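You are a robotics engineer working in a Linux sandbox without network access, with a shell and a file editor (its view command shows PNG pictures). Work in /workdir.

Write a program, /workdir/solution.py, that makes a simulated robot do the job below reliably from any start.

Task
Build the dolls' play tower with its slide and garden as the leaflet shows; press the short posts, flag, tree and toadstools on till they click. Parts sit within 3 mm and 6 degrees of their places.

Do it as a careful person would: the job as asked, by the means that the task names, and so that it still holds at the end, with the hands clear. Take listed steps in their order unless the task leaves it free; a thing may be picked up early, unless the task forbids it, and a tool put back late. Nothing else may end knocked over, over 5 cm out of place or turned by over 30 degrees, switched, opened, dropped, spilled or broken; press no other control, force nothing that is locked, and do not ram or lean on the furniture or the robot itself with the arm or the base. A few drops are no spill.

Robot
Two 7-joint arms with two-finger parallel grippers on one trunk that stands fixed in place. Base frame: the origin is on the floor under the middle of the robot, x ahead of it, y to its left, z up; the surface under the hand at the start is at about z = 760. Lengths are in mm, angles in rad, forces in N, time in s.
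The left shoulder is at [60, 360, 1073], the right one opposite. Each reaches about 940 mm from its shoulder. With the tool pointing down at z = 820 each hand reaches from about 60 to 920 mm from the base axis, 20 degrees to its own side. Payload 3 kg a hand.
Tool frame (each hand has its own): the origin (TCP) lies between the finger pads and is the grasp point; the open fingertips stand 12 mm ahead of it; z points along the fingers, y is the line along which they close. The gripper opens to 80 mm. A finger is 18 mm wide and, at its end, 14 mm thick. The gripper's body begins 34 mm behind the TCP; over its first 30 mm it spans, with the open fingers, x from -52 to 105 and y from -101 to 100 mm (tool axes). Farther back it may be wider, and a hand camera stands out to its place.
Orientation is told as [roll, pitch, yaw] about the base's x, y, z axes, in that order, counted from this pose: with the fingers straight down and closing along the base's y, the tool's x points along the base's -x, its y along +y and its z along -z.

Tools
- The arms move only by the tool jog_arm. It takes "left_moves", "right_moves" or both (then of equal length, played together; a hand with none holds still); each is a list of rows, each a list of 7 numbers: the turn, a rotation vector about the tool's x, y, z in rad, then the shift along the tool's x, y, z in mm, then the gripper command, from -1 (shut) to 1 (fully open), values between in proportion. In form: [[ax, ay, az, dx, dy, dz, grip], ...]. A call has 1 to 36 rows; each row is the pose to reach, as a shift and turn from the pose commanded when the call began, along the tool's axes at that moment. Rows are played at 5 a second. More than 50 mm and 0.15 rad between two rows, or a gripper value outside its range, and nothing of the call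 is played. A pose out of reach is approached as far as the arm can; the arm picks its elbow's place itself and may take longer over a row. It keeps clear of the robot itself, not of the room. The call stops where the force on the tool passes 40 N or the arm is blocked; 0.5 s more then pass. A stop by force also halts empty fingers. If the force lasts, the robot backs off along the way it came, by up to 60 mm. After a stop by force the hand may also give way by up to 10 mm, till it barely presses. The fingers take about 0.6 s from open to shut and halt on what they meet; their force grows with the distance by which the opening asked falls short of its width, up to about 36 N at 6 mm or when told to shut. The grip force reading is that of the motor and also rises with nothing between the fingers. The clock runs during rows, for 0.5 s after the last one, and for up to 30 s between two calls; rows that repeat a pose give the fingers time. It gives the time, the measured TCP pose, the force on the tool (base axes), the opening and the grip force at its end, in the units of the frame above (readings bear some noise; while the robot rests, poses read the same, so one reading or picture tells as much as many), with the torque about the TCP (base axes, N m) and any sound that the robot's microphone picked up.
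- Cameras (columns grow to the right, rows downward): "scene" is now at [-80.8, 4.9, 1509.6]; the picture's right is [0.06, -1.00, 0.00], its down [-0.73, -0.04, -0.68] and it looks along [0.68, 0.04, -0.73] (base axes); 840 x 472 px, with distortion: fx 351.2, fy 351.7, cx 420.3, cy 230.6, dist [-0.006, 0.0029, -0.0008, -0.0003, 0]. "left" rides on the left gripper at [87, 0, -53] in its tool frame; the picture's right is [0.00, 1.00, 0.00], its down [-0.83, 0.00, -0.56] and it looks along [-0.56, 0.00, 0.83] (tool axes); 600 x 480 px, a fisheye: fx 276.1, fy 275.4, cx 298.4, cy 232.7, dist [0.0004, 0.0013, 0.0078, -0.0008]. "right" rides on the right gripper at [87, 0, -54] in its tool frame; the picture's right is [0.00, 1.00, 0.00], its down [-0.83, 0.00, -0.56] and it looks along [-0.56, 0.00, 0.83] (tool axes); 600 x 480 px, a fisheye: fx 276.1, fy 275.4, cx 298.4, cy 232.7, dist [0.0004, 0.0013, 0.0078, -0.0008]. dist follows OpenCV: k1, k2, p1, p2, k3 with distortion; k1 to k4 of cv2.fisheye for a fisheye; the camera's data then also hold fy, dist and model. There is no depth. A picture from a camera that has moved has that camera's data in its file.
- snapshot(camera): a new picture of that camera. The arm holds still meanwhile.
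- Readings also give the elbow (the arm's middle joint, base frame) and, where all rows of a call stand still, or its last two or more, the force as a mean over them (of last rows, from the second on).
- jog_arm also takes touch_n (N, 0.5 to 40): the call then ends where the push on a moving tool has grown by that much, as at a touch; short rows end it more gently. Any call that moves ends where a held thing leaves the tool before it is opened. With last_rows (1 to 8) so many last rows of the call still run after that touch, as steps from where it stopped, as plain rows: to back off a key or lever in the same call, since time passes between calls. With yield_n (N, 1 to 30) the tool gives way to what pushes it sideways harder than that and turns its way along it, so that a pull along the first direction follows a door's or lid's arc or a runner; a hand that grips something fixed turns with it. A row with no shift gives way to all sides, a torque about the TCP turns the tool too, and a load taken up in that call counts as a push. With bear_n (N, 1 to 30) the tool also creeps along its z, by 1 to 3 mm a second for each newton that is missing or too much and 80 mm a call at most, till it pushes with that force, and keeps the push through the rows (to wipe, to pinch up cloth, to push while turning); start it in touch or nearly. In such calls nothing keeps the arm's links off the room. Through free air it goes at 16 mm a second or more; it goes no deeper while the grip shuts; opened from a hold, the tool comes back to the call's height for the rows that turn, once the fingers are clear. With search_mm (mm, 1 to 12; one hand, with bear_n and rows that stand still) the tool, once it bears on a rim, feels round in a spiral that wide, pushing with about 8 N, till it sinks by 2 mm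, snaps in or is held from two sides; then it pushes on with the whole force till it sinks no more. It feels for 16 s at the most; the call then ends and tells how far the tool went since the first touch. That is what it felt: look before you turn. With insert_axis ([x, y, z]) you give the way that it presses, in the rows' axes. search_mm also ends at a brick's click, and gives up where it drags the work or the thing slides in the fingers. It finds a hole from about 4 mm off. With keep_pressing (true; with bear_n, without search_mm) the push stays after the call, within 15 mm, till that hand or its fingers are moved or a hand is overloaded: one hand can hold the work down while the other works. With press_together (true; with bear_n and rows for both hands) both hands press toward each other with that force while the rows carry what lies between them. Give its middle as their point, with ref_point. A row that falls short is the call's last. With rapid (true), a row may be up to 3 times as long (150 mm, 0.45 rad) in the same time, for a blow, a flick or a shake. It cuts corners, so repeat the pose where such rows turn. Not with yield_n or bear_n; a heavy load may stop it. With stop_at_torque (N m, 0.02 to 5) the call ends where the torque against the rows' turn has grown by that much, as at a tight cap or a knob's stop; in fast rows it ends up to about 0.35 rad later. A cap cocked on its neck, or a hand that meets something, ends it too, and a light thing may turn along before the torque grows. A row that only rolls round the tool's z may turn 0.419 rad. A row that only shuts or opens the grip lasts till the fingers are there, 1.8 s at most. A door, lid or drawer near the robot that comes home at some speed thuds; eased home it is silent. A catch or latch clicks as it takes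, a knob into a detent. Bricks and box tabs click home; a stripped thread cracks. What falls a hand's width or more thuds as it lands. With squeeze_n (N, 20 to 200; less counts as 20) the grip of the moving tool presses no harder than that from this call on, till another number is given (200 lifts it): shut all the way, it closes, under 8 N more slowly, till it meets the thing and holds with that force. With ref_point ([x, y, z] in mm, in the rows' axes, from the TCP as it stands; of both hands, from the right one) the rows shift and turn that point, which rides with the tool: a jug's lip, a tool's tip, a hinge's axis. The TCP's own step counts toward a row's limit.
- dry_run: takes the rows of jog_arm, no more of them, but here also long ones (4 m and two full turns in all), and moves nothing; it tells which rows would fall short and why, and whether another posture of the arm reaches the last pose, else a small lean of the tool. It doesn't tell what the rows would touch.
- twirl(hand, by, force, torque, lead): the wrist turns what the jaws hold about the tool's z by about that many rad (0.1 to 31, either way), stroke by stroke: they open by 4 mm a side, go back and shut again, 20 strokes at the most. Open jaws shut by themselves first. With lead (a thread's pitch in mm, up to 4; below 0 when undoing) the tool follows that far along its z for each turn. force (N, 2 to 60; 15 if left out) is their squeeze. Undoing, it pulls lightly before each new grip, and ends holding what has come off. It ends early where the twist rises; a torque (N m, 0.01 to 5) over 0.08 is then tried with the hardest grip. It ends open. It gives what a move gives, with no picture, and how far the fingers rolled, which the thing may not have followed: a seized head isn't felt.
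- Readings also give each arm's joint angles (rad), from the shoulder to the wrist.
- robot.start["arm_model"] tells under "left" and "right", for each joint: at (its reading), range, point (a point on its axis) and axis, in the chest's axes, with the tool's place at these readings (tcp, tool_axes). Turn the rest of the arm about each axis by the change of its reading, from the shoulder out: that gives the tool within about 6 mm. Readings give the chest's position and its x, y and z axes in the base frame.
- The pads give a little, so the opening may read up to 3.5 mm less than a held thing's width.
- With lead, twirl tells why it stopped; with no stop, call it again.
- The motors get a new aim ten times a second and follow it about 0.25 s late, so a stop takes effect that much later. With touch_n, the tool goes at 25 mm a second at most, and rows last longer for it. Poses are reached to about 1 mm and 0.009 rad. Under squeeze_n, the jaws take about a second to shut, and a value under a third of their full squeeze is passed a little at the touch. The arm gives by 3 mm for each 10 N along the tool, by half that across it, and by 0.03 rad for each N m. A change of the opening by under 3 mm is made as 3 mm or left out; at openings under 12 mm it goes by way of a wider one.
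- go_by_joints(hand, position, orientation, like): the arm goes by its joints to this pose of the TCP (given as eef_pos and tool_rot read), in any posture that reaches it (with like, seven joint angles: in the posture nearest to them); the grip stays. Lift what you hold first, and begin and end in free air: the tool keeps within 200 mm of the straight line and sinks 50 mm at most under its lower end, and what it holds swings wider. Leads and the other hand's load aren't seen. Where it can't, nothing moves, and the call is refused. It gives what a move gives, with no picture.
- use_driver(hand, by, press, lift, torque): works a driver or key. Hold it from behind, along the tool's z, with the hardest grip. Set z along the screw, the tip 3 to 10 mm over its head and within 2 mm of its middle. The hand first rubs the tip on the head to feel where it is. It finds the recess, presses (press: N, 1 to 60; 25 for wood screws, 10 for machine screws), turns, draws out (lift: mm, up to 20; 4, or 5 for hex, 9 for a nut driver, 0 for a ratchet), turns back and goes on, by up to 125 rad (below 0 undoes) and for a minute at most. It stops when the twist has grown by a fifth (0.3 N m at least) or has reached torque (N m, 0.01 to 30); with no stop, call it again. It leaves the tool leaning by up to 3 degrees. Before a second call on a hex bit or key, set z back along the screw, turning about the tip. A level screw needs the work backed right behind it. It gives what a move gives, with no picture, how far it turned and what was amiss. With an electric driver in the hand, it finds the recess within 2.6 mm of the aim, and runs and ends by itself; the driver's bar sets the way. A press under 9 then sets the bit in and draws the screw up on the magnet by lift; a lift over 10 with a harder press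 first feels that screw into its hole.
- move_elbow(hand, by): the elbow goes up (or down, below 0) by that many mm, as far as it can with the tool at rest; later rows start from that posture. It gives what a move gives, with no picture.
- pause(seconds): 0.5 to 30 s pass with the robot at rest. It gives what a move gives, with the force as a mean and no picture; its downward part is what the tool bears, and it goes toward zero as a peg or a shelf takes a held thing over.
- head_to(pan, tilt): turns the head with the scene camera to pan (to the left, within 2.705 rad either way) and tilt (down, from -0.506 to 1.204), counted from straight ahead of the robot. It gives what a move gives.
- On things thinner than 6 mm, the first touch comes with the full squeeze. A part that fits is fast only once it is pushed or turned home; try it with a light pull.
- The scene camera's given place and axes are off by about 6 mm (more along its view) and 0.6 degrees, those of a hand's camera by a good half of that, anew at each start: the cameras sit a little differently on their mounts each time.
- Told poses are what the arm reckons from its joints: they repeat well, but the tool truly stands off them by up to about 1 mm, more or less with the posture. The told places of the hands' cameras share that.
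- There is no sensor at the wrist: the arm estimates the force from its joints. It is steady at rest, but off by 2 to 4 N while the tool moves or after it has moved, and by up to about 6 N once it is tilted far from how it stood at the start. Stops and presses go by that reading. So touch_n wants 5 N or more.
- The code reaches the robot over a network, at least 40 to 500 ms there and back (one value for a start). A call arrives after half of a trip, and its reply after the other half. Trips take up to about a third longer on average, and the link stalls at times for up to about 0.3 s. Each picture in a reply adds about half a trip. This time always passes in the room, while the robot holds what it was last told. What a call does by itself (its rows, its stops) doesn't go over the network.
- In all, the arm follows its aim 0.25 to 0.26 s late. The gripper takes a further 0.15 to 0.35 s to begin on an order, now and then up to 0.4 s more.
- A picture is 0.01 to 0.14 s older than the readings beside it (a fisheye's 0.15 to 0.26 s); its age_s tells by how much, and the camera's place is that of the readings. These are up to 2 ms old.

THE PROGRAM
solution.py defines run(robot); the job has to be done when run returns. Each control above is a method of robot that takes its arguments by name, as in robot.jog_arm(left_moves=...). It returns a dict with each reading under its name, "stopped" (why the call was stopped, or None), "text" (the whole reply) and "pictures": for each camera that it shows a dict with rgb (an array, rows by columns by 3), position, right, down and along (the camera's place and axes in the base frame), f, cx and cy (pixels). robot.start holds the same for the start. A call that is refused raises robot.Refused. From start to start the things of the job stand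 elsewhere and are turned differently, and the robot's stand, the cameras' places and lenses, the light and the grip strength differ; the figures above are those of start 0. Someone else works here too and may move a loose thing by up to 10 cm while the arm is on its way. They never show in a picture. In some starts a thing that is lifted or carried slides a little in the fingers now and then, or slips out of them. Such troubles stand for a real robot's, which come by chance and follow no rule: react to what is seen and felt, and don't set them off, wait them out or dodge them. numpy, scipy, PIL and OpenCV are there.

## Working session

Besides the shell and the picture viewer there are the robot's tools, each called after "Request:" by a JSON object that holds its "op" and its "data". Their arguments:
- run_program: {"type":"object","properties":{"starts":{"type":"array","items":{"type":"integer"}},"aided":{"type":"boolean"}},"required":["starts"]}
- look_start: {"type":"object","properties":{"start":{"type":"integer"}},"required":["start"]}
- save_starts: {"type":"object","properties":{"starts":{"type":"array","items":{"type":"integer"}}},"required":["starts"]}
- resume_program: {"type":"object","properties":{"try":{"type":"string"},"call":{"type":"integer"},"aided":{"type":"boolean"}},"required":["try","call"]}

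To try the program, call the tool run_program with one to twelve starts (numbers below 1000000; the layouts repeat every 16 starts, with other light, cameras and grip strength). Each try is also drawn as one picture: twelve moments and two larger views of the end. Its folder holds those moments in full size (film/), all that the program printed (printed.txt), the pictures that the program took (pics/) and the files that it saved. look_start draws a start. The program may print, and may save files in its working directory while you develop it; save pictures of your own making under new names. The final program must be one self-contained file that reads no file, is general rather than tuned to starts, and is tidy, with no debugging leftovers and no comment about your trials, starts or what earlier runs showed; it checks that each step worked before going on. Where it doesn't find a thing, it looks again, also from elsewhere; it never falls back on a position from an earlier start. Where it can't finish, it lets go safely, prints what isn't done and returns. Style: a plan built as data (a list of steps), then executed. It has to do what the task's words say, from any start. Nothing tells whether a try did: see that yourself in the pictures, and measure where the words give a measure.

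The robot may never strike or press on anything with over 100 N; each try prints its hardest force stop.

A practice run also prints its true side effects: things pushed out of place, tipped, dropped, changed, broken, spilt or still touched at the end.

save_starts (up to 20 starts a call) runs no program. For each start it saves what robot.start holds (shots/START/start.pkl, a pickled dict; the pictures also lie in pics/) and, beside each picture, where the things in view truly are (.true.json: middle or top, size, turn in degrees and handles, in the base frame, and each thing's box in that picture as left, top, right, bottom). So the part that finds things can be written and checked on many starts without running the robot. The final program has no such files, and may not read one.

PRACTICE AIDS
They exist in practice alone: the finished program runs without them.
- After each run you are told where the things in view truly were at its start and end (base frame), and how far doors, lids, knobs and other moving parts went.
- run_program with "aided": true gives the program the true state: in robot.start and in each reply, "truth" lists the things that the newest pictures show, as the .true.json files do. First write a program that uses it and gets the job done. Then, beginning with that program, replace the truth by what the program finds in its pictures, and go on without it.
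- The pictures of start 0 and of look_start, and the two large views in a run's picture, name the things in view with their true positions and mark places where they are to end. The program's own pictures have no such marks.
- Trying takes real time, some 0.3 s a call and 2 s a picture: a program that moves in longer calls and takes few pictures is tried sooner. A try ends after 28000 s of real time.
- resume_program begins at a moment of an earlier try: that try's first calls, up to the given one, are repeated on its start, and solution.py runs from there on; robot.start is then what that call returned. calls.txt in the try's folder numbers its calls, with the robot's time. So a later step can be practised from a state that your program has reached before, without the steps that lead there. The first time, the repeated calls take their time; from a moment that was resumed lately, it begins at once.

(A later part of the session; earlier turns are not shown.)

Request:
{"op": "run_program", "data": {"starts": [96,82,116,86,89,76,109,126]}}

```text
start 96: the program ran to its end; ended at 1724 s after 657 calls; force stops 0; side effects: none; picture: runs/051_start96/film.png
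truly, at the start (base frame, mm): tower lawn plate middle [542.0, 108.0, 770.0], turned -3.0 degrees; toy sandpit middle [704.0, -189.0, 773.0], turned -91.0 degrees; tall post middle [550.0, 404.0, 808.0], turned -90.0 degrees; tall post middle [550.0, 360.0, 808.0], turned -90.0 degrees; tall post middle [550.0, 316.0, 808.0], turned -90.0 degrees; tall post middle [550.0, 272.0, 808.0], turned -90.0 degrees; tower deck middle [638.0, 368.0, 776.0], turned -90.0 degrees; slide chute middle [796.0, -147.0, 804.0], turned -91.0 degrees; toy ladder middle [707.0, -99.0, 804.0], turned 89.0 degrees; toy railing middle [638.0, 274.0, 787.0], turned 0.0 degrees; toy railing middle [776.0, 274.0, 787.0], turned 0.0 degrees; tower roof middle [776.0, 366.0, 794.0], turned -90.0 degrees; short post middle [505.0, 404.0, 804.0], turned -90.0 degrees; short post middle [505.0, 360.0, 804.0], turned -90.0 degrees; short post middle [505.0, 316.0, 804.0], turned -90.0 degrees; short post middle [505.0, 272.0, 804.0], turned -90.0 degrees
truly, at the end (base frame, mm): tower lawn plate middle [539.0, 110.0, 770.0], turned -4.0 degrees; toy sandpit middle [502.0, 134.0, 777.0], turned -4.0 degrees; tall post middle [545.0, 171.0, 878.0], turned 159.0 degrees; tall post middle [540.0, 92.0, 878.0], turned 176.0 degrees; tall post middle [460.0, 97.0, 878.0], turned -79.0 degrees; tall post middle [465.0, 176.0, 878.0], turned -138.0 degrees; tower deck middle [503.0, 134.0, 829.0], turned 86.0 degrees; slide chute middle [604.0, 127.0, 808.0], turned -4.0 degrees; toy ladder middle [440.0, 138.0, 808.0], turned 176.0 degrees; toy railing middle [500.0, 92.0, 847.0], turned 177.0 degrees; toy railing middle [505.0, 177.0, 847.0], turned -4.0 degrees; tower roof middle [503.0,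 134.0, 944.0], turned 176.0 degrees; short post middle [539.0, 91.0, 809.0], turned 161.0 degrees; short post middle [465.0, 176.0, 809.0], turned -78.0 degrees; short post middle [460.0, 97.0, 809.0], turned -165.0 degrees; toy flag middle [510.0, 133.0, 985.0], turned -4.0 degrees
sandpit: stopped in row 4 (right hand): the held thing left the tool; the commanded pose is now the measured one
ladder: the plate is not where it was
The play tower is built.
calls 657 real s 2115 cpu s 114

start 82: the program ran to its end; ended at 1368 s after 631 calls; force stops 0; side effects: none; picture: runs/051_start82/film.png
truly, at the start (base frame, mm): tower lawn plate middle [557.0, 105.0, 770.0], turned 161.0 degrees; toy sandpit middle [772.0, -177.0, 773.0], turned -87.0 degrees; tall post middle [600.0, 404.0, 808.0], turned -90.0 degrees; tall post middle [600.0, 360.0, 808.0], turned -90.0 degrees; tall post middle [600.0, 316.0, 808.0], turned -90.0 degrees; tall post middle [600.0, 272.0, 808.0], turned -90.0 degrees; tower deck middle [688.0, 368.0, 776.0], turned -90.0 degrees; slide chute middle [859.0, -128.0, 804.0], turned -87.0 degrees; toy ladder middle [767.0, -87.0, 804.0], turned 93.0 degrees; toy railing middle [688.0, 274.0, 787.0], turned 0.0 degrees; toy railing middle [826.0, 274.0, 787.0], turned 0.0 degrees; tower roof middle [826.0, 366.0, 794.0], turned -90.0 degrees; short post middle [555.0, 404.0, 804.0], turned -90.0 degrees; short post middle [555.0, 360.0, 804.0], turned -90.0 degrees; short post middle [555.0, 316.0, 804.0], turned -90.0 degrees; short post middle [555.0, 272.0, 804.0], turned -90.0 degrees
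truly, at the end (base frame, mm): tower lawn plate middle [547.0, 103.0, 770.0], turned 162.0 degrees; toy sandpit middle [577.0, 69.0, 777.0], turned -18.0 degrees; tall post middle [526.0, 44.0, 878.0], turned -168.0 degrees; tall post middle [551.0, 120.0, 878.0], turned -78.0 degrees; tall post middle [603.0, 20.0, 878.0], turned -78.0 degrees; tall post middle [627.0, 96.0, 878.0], turned -92.0 degrees; tower deck middle [577.0, 70.0, 829.0], turned 72.0 degrees; slide chute middle [481.0, 102.0, 808.0], turned 162.0 degrees; toy ladder middle [637.0, 51.0, 808.0], turned -18.0 degrees; toy railing middle [591.0, 110.0, 847.0], turned 162.0 degrees; toy railing middle [564.0, 29.0, 847.0], turned 162.0 degrees; tower roof middle [576.0, 70.0, 944.0], turned 162.0 degrees; short post middle [526.0, 44.0, 809.0], turned 117.0 degrees; short post middle [603.0, 20.0, 809.0], turned -122.0 degrees; toy flag middle [570.0, 72.0, 985.0], turned 161.0 degrees; toy tree trunk middle [476.0, 180.0, 802.0], turned -46.0 degrees
The play tower is built.
calls 631 real s 1838 cpu s 124

start 116: the program ran to its end; ended at 1382 s after 574 calls; force stops 0; side effects: none; picture: runs/051_start116/film.png
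truly, at the start (base frame, mm): tower lawn plate middle [630.0, -60.0, 770.0], turned -90.0 degrees; toy sandpit middle [758.0, -362.0, 773.0], turned -91.0 degrees; tall post middle [600.0, 254.0, 808.0], turned -90.0 degrees; tall post middle [600.0, 210.0, 808.0], turned -90.0 degrees; tall post middle [600.0, 166.0, 808.0], turned -90.0 degrees; tall post middle [600.0, 122.0, 808.0], turned -90.0 degrees; tower deck middle [688.0, 218.0, 776.0], turned -90.0 degrees; slide chute middle [849.0, -319.0, 804.0], turned -91.0 degrees; toy ladder middle [760.0, -271.0, 804.0], turned 89.0 degrees; toy railing middle [688.0, 124.0, 787.0], turned 0.0 degrees; toy railing middle [826.0, 124.0, 787.0], turned 0.0 degrees; tower roof middle [826.0, 216.0, 794.0], turned -90.0 degrees; short post middle [555.0, 254.0, 804.0], turned -90.0 degrees; short post middle [555.0, 210.0, 804.0], turned -90.0 degrees; short post middle [555.0, 166.0, 804.0], turned -90.0 degrees; short post middle [555.0, 122.0, 804.0], turned -90.0 degrees
truly, at the end (base frame, mm): tower lawn plate middle [624.0, -64.0, 770.0], turned -89.0 degrees; toy sandpit middle [645.0, -25.0, 777.0], turned 91.0 degrees; tall post middle [686.0, -64.0, 878.0], turned -119.0 degrees; tall post middle [606.0, -66.0, 878.0], turned -89.0 degrees; tall post middle [685.0, 15.0, 878.0], turned -74.0 degrees; tall post middle [605.0, 13.0, 878.0], turned -104.0 degrees; tower deck middle [645.0, -26.0, 829.0], turned 91.0 degrees; slide chute middle [646.0, -127.0, 808.0], turned -89.0 degrees; toy ladder middle [643.0, 37.0, 808.0], turned 91.0 degrees; toy railing middle [688.0, -25.0, 847.0], turned 91.0 degrees; toy railing middle [602.0, -27.0, 847.0], turned 91.0 degrees; tower roof middle [645.0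, -26.0, 944.0], turned -179.0 degrees; short post middle [684.0, 15.0, 809.0], turned -89.0 degrees; short post middle [606.0, -66.0, 809.0], turned -88.0 degrees; short post middle [604.0, 14.0, 809.0], turned -104.0 degrees; toy flag middle [646.0, -33.0, 985.0], turned -83.0 degrees
The play tower is built.
calls 574 real s 1798 cpu s 109

start 86: the program ran to its end; ended at 1267 s after 586 calls; force stops 0; side effects: none; picture: runs/051_start86/film.png
truly, at the start (base frame, mm): tower lawn plate middle [613.0, 36.0, 770.0], turned -91.0 degrees; toy sandpit middle [755.0, -252.0, 773.0], turned -90.0 degrees; tall post middle [600.0, 348.0, 808.0], turned -91.0 degrees; tall post middle [599.0, 304.0, 808.0], turned -91.0 degrees; tall post middle [599.0, 260.0, 808.0], turned -91.0 degrees; tall post middle [598.0, 216.0, 808.0], turned -91.0 degrees; tower deck middle [687.0, 311.0, 776.0], turned -91.0 degrees; slide chute middle [845.0, -208.0, 804.0], turned -90.0 degrees; toy ladder middle [755.0, -162.0, 804.0], turned 90.0 degrees; toy railing middle [686.0, 217.0, 787.0], turned -1.0 degrees; toy railing middle [824.0, 215.0, 787.0], turned -1.0 degrees; tower roof middle [825.0, 307.0, 794.0], turned -91.0 degrees; short post middle [555.0, 349.0, 804.0], turned -91.0 degrees; short post middle [554.0, 305.0, 804.0], turned -91.0 degrees; short post middle [554.0, 261.0, 804.0], turned -91.0 degrees; short post middle [553.0, 217.0, 804.0], turned -91.0 degrees
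truly, at the end (base frame, mm): tower lawn plate middle [604.0, 32.0, 770.0], turned -90.0 degrees; toy sandpit middle [625.0, 69.0, 777.0], turned 90.0 degrees; tall post middle [666.0, 29.0, 878.0], turned -167.0 degrees; tall post middle [585.0, 30.0, 878.0], turned 176.0 degrees; tall post middle [666.0, 109.0, 878.0], turned -75.0 degrees; tall post middle [586.0, 110.0, 878.0], turned -75.0 degrees; tower deck middle [625.0, 69.0, 829.0], turned 90.0 degrees; slide chute middle [624.0, -32.0, 808.0], turned -90.0 degrees; toy ladder middle [625.0, 132.0, 808.0], turned 90.0 degrees; toy railing middle [668.0, 69.0, 847.0], turned -90.0 degrees; toy railing middle [582.0, 69.0, 847.0], turned -91.0 degrees; tower roof middle [625.0, 70.0, 944.0], turned 180.0 degrees; short post middle [586.0, 30.0, 809.0], turned -91.0 degrees; short post middle [666.0, 29.0, 809.0], turned -61.0 degrees; short post middle [666.0, 109.0, 809.0], turned -152.0 degrees; short post middle [586.0, 110.0, 809.0], turned -92.0 degrees
short post 2: not where it was: railing
The play tower is built.
calls 586 real s 1672 cpu s 108

start 89: the program ran to its end; ended at 1481 s after 610 calls; force stops 0; side effects: none; picture: runs/051_start89/film.png
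truly, at the start (base frame, mm): tower lawn plate middle [619.0, -10.0, 770.0], turned -167.0 degrees; toy sandpit middle [811.0, -303.0, 773.0], turned -89.0 degrees; tall post middle [648.0, 310.0, 808.0], turned -90.0 degrees; tall post middle [648.0, 266.0, 808.0], turned -90.0 degrees; tall post middle [648.0, 222.0, 808.0], turned -90.0 degrees; tall post middle [647.0, 178.0, 808.0], turned -90.0 degrees; tower deck middle [736.0, 273.0, 776.0], turned -90.0 degrees; slide chute middle [900.0, -258.0, 804.0], turned -89.0 degrees; toy ladder middle [810.0, -213.0, 804.0], turned 91.0 degrees; toy railing middle [735.0, 179.0, 787.0], turned 0.0 degrees; toy railing middle [873.0, 178.0, 787.0], turned 0.0 degrees; tower roof middle [874.0, 270.0, 794.0], turned -90.0 degrees; short post middle [603.0, 310.0, 804.0], turned -90.0 degrees; short post middle [603.0, 266.0, 804.0], turned -90.0 degrees; short post middle [603.0, 222.0, 804.0], turned -90.0 degrees; short post middle [602.0, 178.0, 804.0], turned -90.0 degrees
truly, at the end (base frame, mm): tower lawn plate middle [619.0, -13.0, 770.0], turned -166.0 degrees; toy sandpit middle [661.0, -25.0, 777.0], turned -76.0 degrees; tall post middle [633.0, -74.0, 878.0], turned 163.0 degrees; tall post middle [613.0, 4.0, 878.0], turned -76.0 degrees; tall post middle [690.0, 23.0, 878.0], turned -60.0 degrees; tall post middle [710.0, -54.0, 878.0], turned 15.0 degrees; tower deck middle [661.0, -25.0, 829.0], turned 104.0 degrees; slide chute middle [563.0, -50.0, 808.0], turned -166.0 degrees; toy ladder middle [722.0, -9.0, 808.0], turned 14.0 degrees; toy railing middle [651.0, 17.0, 847.0], turned -166.0 degrees; toy railing middle [672.0, -66.0, 847.0], turned 15.0 degrees; tower roof middle [661.0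, -25.0, 944.0], turned -166.0 degrees; short post middle [613.0, 4.0, 809.0], turned -75.0 degrees; short post middle [632.0, -74.0, 809.0], turned 73.0 degrees; short post middle [710.0, -54.0, 809.0], turned -106.0 degrees; short post middle [690.0, 24.0, 809.0], turned 44.0 degrees
The play tower is built.
calls 610 real s 1897 cpu s 118

start 76: the program ran to its end; ended at 1283 s after 594 calls; force stops 0; side effects: none; picture: runs/051_start76/film.png
truly, at the start (base frame, mm): tower lawn plate middle [658.0, -42.0, 770.0], turned -9.0 degrees; toy sandpit middle [803.0, -325.0, 773.0], turned -91.0 degrees; tall post middle [646.0, 246.0, 808.0], turned -91.0 degrees; tall post middle [646.0, 202.0, 808.0], turned -91.0 degrees; tall post middle [645.0, 158.0, 808.0], turned -91.0 degrees; tall post middle [645.0, 114.0, 808.0], turned -91.0 degrees; tower deck middle [734.0, 209.0, 776.0], turned -91.0 degrees; slide chute middle [893.0, -282.0, 804.0], turned -91.0 degrees; toy ladder middle [804.0, -234.0, 804.0], turned 89.0 degrees; toy railing middle [733.0, 115.0, 787.0], turned -1.0 degrees; toy railing middle [871.0, 113.0, 787.0], turned -1.0 degrees; tower roof middle [872.0, 205.0, 794.0], turned -91.0 degrees; short post middle [601.0, 247.0, 804.0], turned -91.0 degrees; short post middle [601.0, 203.0, 804.0], turned -91.0 degrees; short post middle [600.0, 159.0, 804.0], turned -91.0 degrees; short post middle [600.0, 115.0, 804.0], turned -91.0 degrees
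truly, at the end (base frame, mm): tower lawn plate middle [658.0, -46.0, 770.0], turned -8.0 degrees; toy sandpit middle [623.0, -19.0, 777.0], turned 82.0 degrees; tall post middle [668.0, 16.0, 878.0], turned 171.0 degrees; tall post middle [657.0, -64.0, 878.0], turned -83.0 degrees; tall post middle [589.0, 27.0, 878.0], turned -83.0 degrees; tall post middle [578.0, -52.0, 878.0], turned -83.0 degrees; tower deck middle [623.0, -19.0, 829.0], turned 82.0 degrees; slide chute middle [723.0, -33.0, 808.0], turned -8.0 degrees; toy ladder middle [560.0, -11.0, 808.0], turned 172.0 degrees; toy railing middle [617.0, -62.0, 847.0], turned 172.0 degrees; toy railing middle [629.0, 24.0, 847.0], turned -9.0 degrees; tower roof middle [623.0, -19.0, 944.0], turned -98.0 degrees; short post middle [657.0, -64.0, 809.0], turned -23.0 degrees; short post middle [589.0, 27.0, 809.0], turned -84.0 degrees; short post middle [578.0, -53.0, 809.0], turned -84.0 degrees; toy flag middle [630.0, -20.0, 985.0], turned -9.0 degrees
The play tower is built.
calls 594 real s 1679 cpu s 101

start 109: the program ran to its end; ended at 1358 s after 582 calls; force stops 0; side effects: none; picture: runs/051_start109/film.png
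truly, at the start (base frame, mm): tower lawn plate middle [635.0, -103.0, 770.0], turned 162.0 degrees; toy sandpit middle [715.0, -401.0, 773.0], turned -88.0 degrees; tall post middle [550.0, 204.0, 808.0], turned -90.0 degrees; tall post middle [550.0, 160.0, 808.0], turned -90.0 degrees; tall post middle [550.0, 116.0, 808.0], turned -90.0 degrees; tall post middle [550.0, 72.0, 808.0], turned -90.0 degrees; tower deck middle [638.0, 168.0, 776.0], turned -90.0 degrees; slide chute middle [803.0, -353.0, 804.0], turned -88.0 degrees; toy ladder middle [711.0, -311.0, 804.0], turned 92.0 degrees; toy railing middle [638.0, 74.0, 787.0], turned 0.0 degrees; toy railing middle [776.0, 74.0, 787.0], turned 0.0 degrees; tower roof middle [776.0, 166.0, 794.0], turned -90.0 degrees; short post middle [505.0, 204.0, 804.0], turned -90.0 degrees; short post middle [505.0, 160.0, 804.0], turned -90.0 degrees; short post middle [505.0, 116.0, 804.0], turned -90.0 degrees; short post middle [505.0, 72.0, 804.0], turned -90.0 degrees
truly, at the end (base frame, mm): tower lawn plate middle [631.0, -100.0, 770.0], turned 162.0 degrees; toy sandpit middle [661.0, -132.0, 777.0], turned 162.0 degrees; tall post middle [610.0, -158.0, 878.0], turned -123.0 degrees; tall post middle [686.0, -183.0, 878.0], turned -138.0 degrees; tall post middle [711.0, -106.0, 878.0], turned -123.0 degrees; tall post middle [634.0, -82.0, 878.0], turned -90.0 degrees; tower deck middle [661.0, -132.0, 829.0], turned 72.0 degrees; slide chute middle [565.0, -101.0, 808.0], turned 162.0 degrees; toy ladder middle [721.0, -152.0, 808.0], turned -18.0 degrees; toy railing middle [674.0, -91.0, 847.0], turned 162.0 degrees; toy railing middle [648.0, -173.0, 847.0], turned -18.0 degrees; tower roof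 middle [660.0, -133.0, 944.0], turned 162.0 degrees; short post middle [635.0, -82.0, 809.0], turned -123.0 degrees; short post middle [610.0, -158.0, 809.0], turned -78.0 degrees; short post middle [687.0, -183.0, 809.0], turned -137.0 degrees; short post middle [711.0, -106.0, 809.0], turned -123.0 degrees
The play tower is built.
calls 582 real s 1810 cpu s 138

start 126: the program ran to its end; ended at 1317 s after 601 calls; force stops 0; side effects: none; picture: runs/051_start126/film.png
truly, at the start (base frame, mm): tower lawn plate middle [672.0, 35.0, 770.0], turned -88.0 degrees; toy sandpit middle [805.0, -252.0, 773.0], turned -90.0 degrees; tall post middle [650.0, 354.0, 808.0], turned -90.0 degrees; tall post middle [650.0, 310.0, 808.0], turned -90.0 degrees; tall post middle [650.0, 266.0, 808.0], turned -90.0 degrees; tall post middle [650.0, 222.0, 808.0], turned -90.0 degrees; tower deck middle [738.0, 318.0, 776.0], turned -90.0 degrees; slide chute middle [895.0, -207.0, 804.0], turned -90.0 degrees; toy ladder middle [805.0, -162.0, 804.0], turned 90.0 degrees; toy railing middle [738.0, 224.0, 787.0], turned 0.0 degrees; toy railing middle [876.0, 224.0, 787.0], turned 0.0 degrees; tower roof middle [876.0, 316.0, 794.0], turned -90.0 degrees; short post middle [605.0, 354.0, 804.0], turned -90.0 degrees; short post middle [605.0, 310.0, 804.0], turned -90.0 degrees; short post middle [605.0, 266.0, 804.0], turned -90.0 degrees; short post middle [605.0, 222.0, 804.0], turned -90.0 degrees
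truly, at the end (base frame, mm): tower lawn plate middle [667.0, 32.0, 770.0], turned -87.0 degrees; toy sandpit middle [687.0, 71.0, 777.0], turned 3.0 degrees; tall post middle [729.0, 34.0, 878.0], turned -164.0 degrees; tall post middle [649.0, 30.0, 878.0], turned -71.0 degrees; tall post middle [724.0, 114.0, 878.0], turned -72.0 degrees; tall post middle [645.0, 109.0, 878.0], turned -71.0 degrees; tower deck middle [686.0, 71.0, 829.0], turned 93.0 degrees; slide chute middle [693.0, -30.0, 808.0], turned -87.0 degrees; toy ladder middle [682.0, 134.0, 808.0], turned 93.0 degrees; toy railing middle [729.0, 73.0, 847.0], turned 93.0 degrees; toy railing middle [643.0, 69.0, 847.0], turned 93.0 degrees; tower roof middle [687.0, 72.0, 944.0], turned -87.0 degrees; short post middle [724.0, 114.0, 809.0], turned -87.0 degrees; short post middle [729.0, 34.0, 809.0], turned -56.0 degrees; short post middle [649.0, 29.0, 809.0], turned -162.0 degrees; short post middle [644.0, 109.0, 809.0], turned -147.0 degrees
slide: not where it was: slide
The play tower is built.
calls 601 real s 1744 cpu s 135
```

```bash
cd /workdir; for d in runs/051_*; do echo $d $(grep -c "heard.*snap" $d/trace.txt) $(grep -c thud $d/trace.txt); done; ls runs/051_start96 runs/051_start96/film | head -60 | tr '\n' ' '; grep -v "plate\|host\| off \|hold" runs/051_start96/trace.txt | sed -n 1,60p | cut -c1-200
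```

```text
runs/051_start109 9 0
runs/051_start116 9 0
runs/051_start126 9 0
runs/051_start76 9 0
runs/051_start82 9 0
runs/051_start86 9 0
runs/051_start89 9 0
runs/051_start96 9 0
runs/051_start96: calls.txt film film.png pics printed.txt rec.pkl solution.py state_134.pkl state_162.pkl state_192.pkl state_217.pkl state_243.pkl state_266.pkl state_329.pkl state_355.pkl state_381.pkl state_415.pkl state_435.pkl state_455.pkl state_480.pkl state_506.pkl state_528.pkl state_55.pkl state_551.pkl state_575.pkl state_602.pkl state_624.pkl trace.txt  runs/051_start96/film: 00_0s.png 01_43s.png 02_97s.png 03_144s.png 04_270s.png 05_383s.png 06_614s.png 07_848s.png 08_1047s.png 09_1224s.png 10_1508s.png 11_1724s.png [23] left [3.49 0.54 2.16] [-0.1   0.11 -0.09] 0.88 [542.24 107.19 760.  ]
[37] elbow right 28 [ 309. -233. 1242.] [ 273. -196. 1259.] 0.5 [ 0.3   0.81  0.63  1.4  -0.5   1.09 -2.73] [ 0.59  0.72  0.22  1.42 -0.17  1.03 -2.89]
[38] right [0.53 1.82 8.43] [ 0.05 -0.31  0.67] 0.86 [540.56 108.   760.  ]
[46] tray [-1.76  0.18  0.5  -0.    0.   -0.  ] 0.66 1736
[55] tray [-0.61  0.93  0.48  0.   -0.    0.  ] 0.51 1292
[55] state sandpit
[55] == ladder None right 0 0 (-2, 0, 58) 33.8
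[60] part [ 0.06 -0.08  0.13 -0.   -0.    0.  ] 0.79 0.92 652
[70] sunk [1.97 0.67 0.75] [0.  0.4 2.2]
[73] released 0.88 0.96 446 0.10 0.32 56
[73] == slide None right 8 8 (-28, 0, 63) 8.8
[77] part [ 0.1  -0.02 -0.01  0.    0.   -0.  ] 0.93 1.0 577
[87] sunk [0.22 0.51 0.49] [ 0.1 -0.6  0.5]
[90] released 0.84 0.99 301 0.66 0.99 238
[90] == sandpit sandpit right 32 32 (8, 0, 13) 5.7
[94] part [ 0.01 -0.25  0.19 -0.   -0.    0.  ] 0.95 1.0 587
[97] TROUBLE stopped in row 4 (right hand): the held thing left the tool; the commanded pose is now the measured one
[103] elbow right 31 [ 249. -184. 1273.] [ 270. -252. 1298.] 0.7 [ 0.98  0.72 -0.79  1.73  0.61  0.96  0.99] [ 0.58  0.56 -0.31  1.76  0.22  0.86  1.22]
[110] tray [-5.49  0.38 -1.49 -0.    0.    0.  ] 0.82 2386
[110] still there sandpit
[110] == sandpit sandpit right 32 32 (8, 0, 13) 5.6
[114] part [-0.94  0.86  0.28 -0.   -0.   -0.  ] 0.99 1.0 610
[125] lined [0.04 0.34 8.98] 0.3
[126] sunk [0.3  1.22 4.37] [-2.  -0.4  1.2]
[128] sunk [-0.7  -0.11  0.17] [-1.4  0.   0.7]
[132] released 1.00 1.00 360 0.00 0.04 0
[134] state short post 1
[134] == short post short post 1 left 0 0 (0, 0, 50) 0.1
[139] part [ 0.29  0.15 -0.16  0.   -0.   -0.  ] 0.9 0.98 375
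[150] lined [-0.04 -0.25 15.89] 0.1
[151] sunk [ 0.07 -0.33  8.79] [ 2.1 -1.4  1.2]
[153] sunk [-0.04 -0.45  8.49] [ 1.6 -1.   0.8]
[154] search 2 [ 0.42 -0.24  0.19] None
[155] sunk [0.24 0.04 0.4 ] [ 0.8 -1.4  1.7]
[156] pressed 18 0.0 [ 0.1 -0.4  4.8]
[157] heard snap
[157] pressed 27 -1.0 [-0.2 -0.4  1.3]
[160] released 0.90 1.00 230 0.07 0.19 24
[162] state short post 2
[162] == short post short post 2 left 16 16 (0, 0, 50) 1.2
[166] part [ 0.3   0.23 -0.16  0.    0.    0.  ] 0.87 0.92 439
[171] REFUSED go_by_joints it found no way there; nothing moved
[180] lined [-0.23  0.25 15.53] 0.2
[181] sunk [ 0.1  -0.71 10.83] [ 2.4 -1.4  0.8]
[183] sunk [ 0.27  0.15 10.03] [ 2.1 -1.   0.4]
[184] search 2 [-0.52  0.5   1.93] stopped in row 2 (left hand): it sank and bears again, or is held from two sides; the commanded pose is now the measured one
[185] sunk [-0.52  0.5   2.03] [ 2.4 -1.   1.1]
[186] pressed 18 -0.1 [ 1.8 -0.8  4.4]
[187] heard snap
[187] pressed 27 -0.9 [ 2.1 -0.1  2.1]
[190] released 0.81 0.91 248 0.05 0.35 19
[192] state short post 3
[192] == short post short post 3 left 0 0 (0, 0, 50) 1.8
[196] part [ 0.25  0.09 -0.16 -0.   -0.    0.  ] 0.83 0.99 334
[208] lined [-0.64  0.24 15.64] 0.1
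[209] sunk [-0.34 -0.73  8.84] [ 1.5 -2.3  1.3]
[211] sunk [-0.04 -0.63  0.94] [ 0.9 -1.   1.1]
[212] heard snap
[212] pressed 18 -1.4 [ 0.6 -1.5 -0.5]
[215] released 0.94 1.00 230 0.06 0.18 18
```

View /workdir/runs/051_start96/film.png

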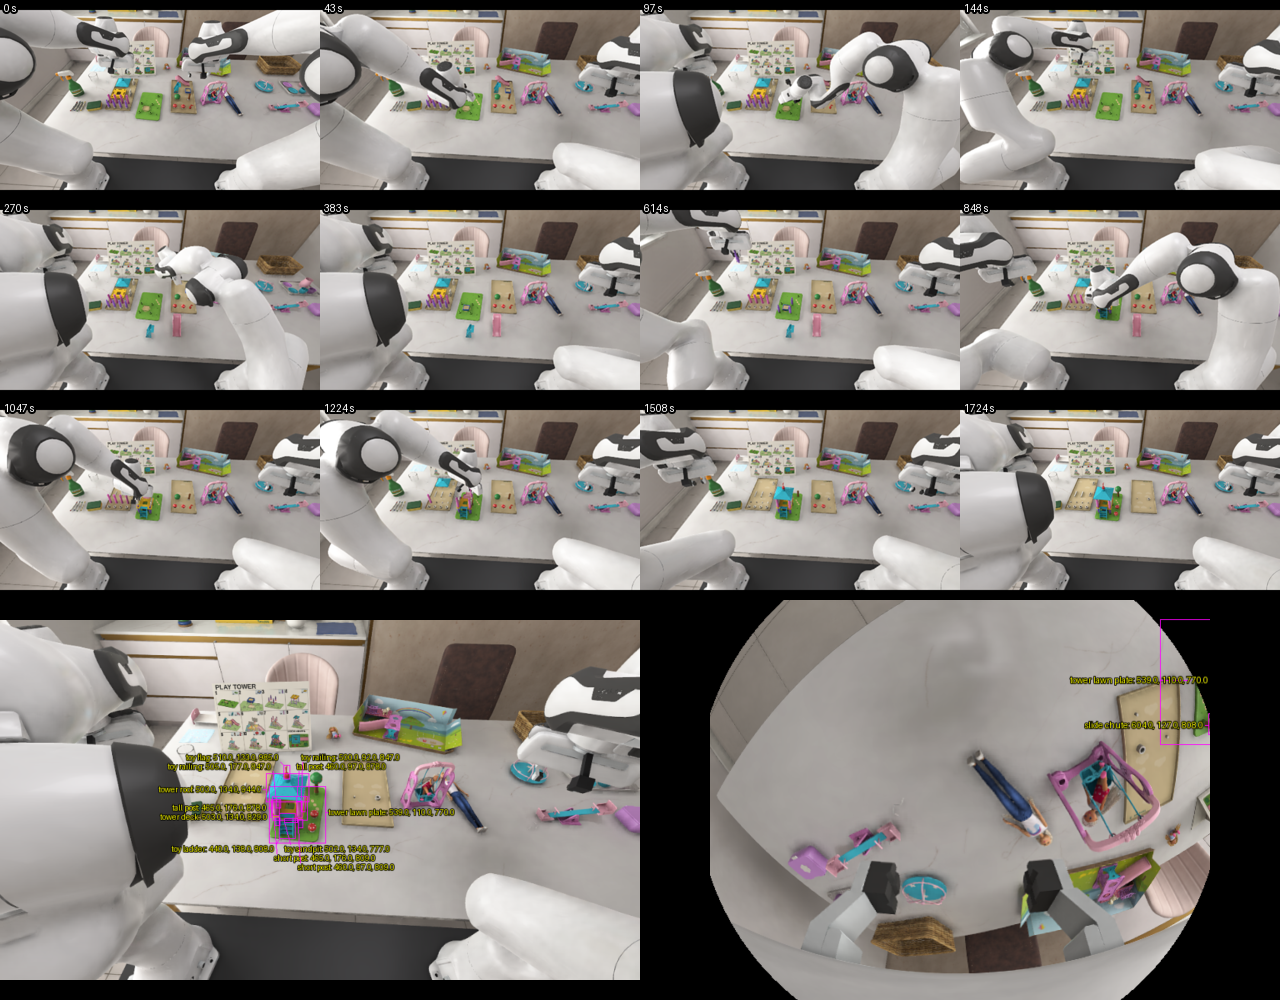

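```bash
cd /workdir && cat dev/clean.py && cat dev/cfg.json && python dev/clean.py && wc -l solution.py && python -m pyflakes solution.py 2>&1 | head -30; grep -n "trace\|# dev\|open(\|pickle\|json\|start 0\|try " solution.py | head -30
```

```text
"""writes the tidy single file: the sources without their trace calls"""
import ast,glob,re,sys
out=''
for f in sorted(glob.glob('/workdir/src/[a-z]_*.py')):
    s=open(f).read()
    lines=s.split('\n'); drop=set()
    def is_trace(n): return isinstance(n,ast.Expr) and isinstance(n.value,ast.Call) and getattr(n.value.func,'id','')=='trace'
    for n in ast.walk(ast.parse(s)):
        if is_trace(n) or isinstance(n,ast.If) and not n.orelse and all(map(is_trace,n.body)):
            drop|=set(range(n.lineno-1,n.end_lineno))
    out+='\n'.join(l for k,l in enumerate(lines) if k not in drop and not l.endswith('# dev'))
out=out.rstrip('\n')+'\n'
assert 'trace' not in out
compile(out,'x','exec')
open(sys.argv[1] if len(sys.argv)>1 else '/workdir/solution.py','w').write(out); print(out.count('\n'),'lines')
{}
2576 lines
2576 solution.py
python3.13: No module named pyflakes
1995:# Places to try round a seat: toward the camera, where it judges worst, and across.
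```

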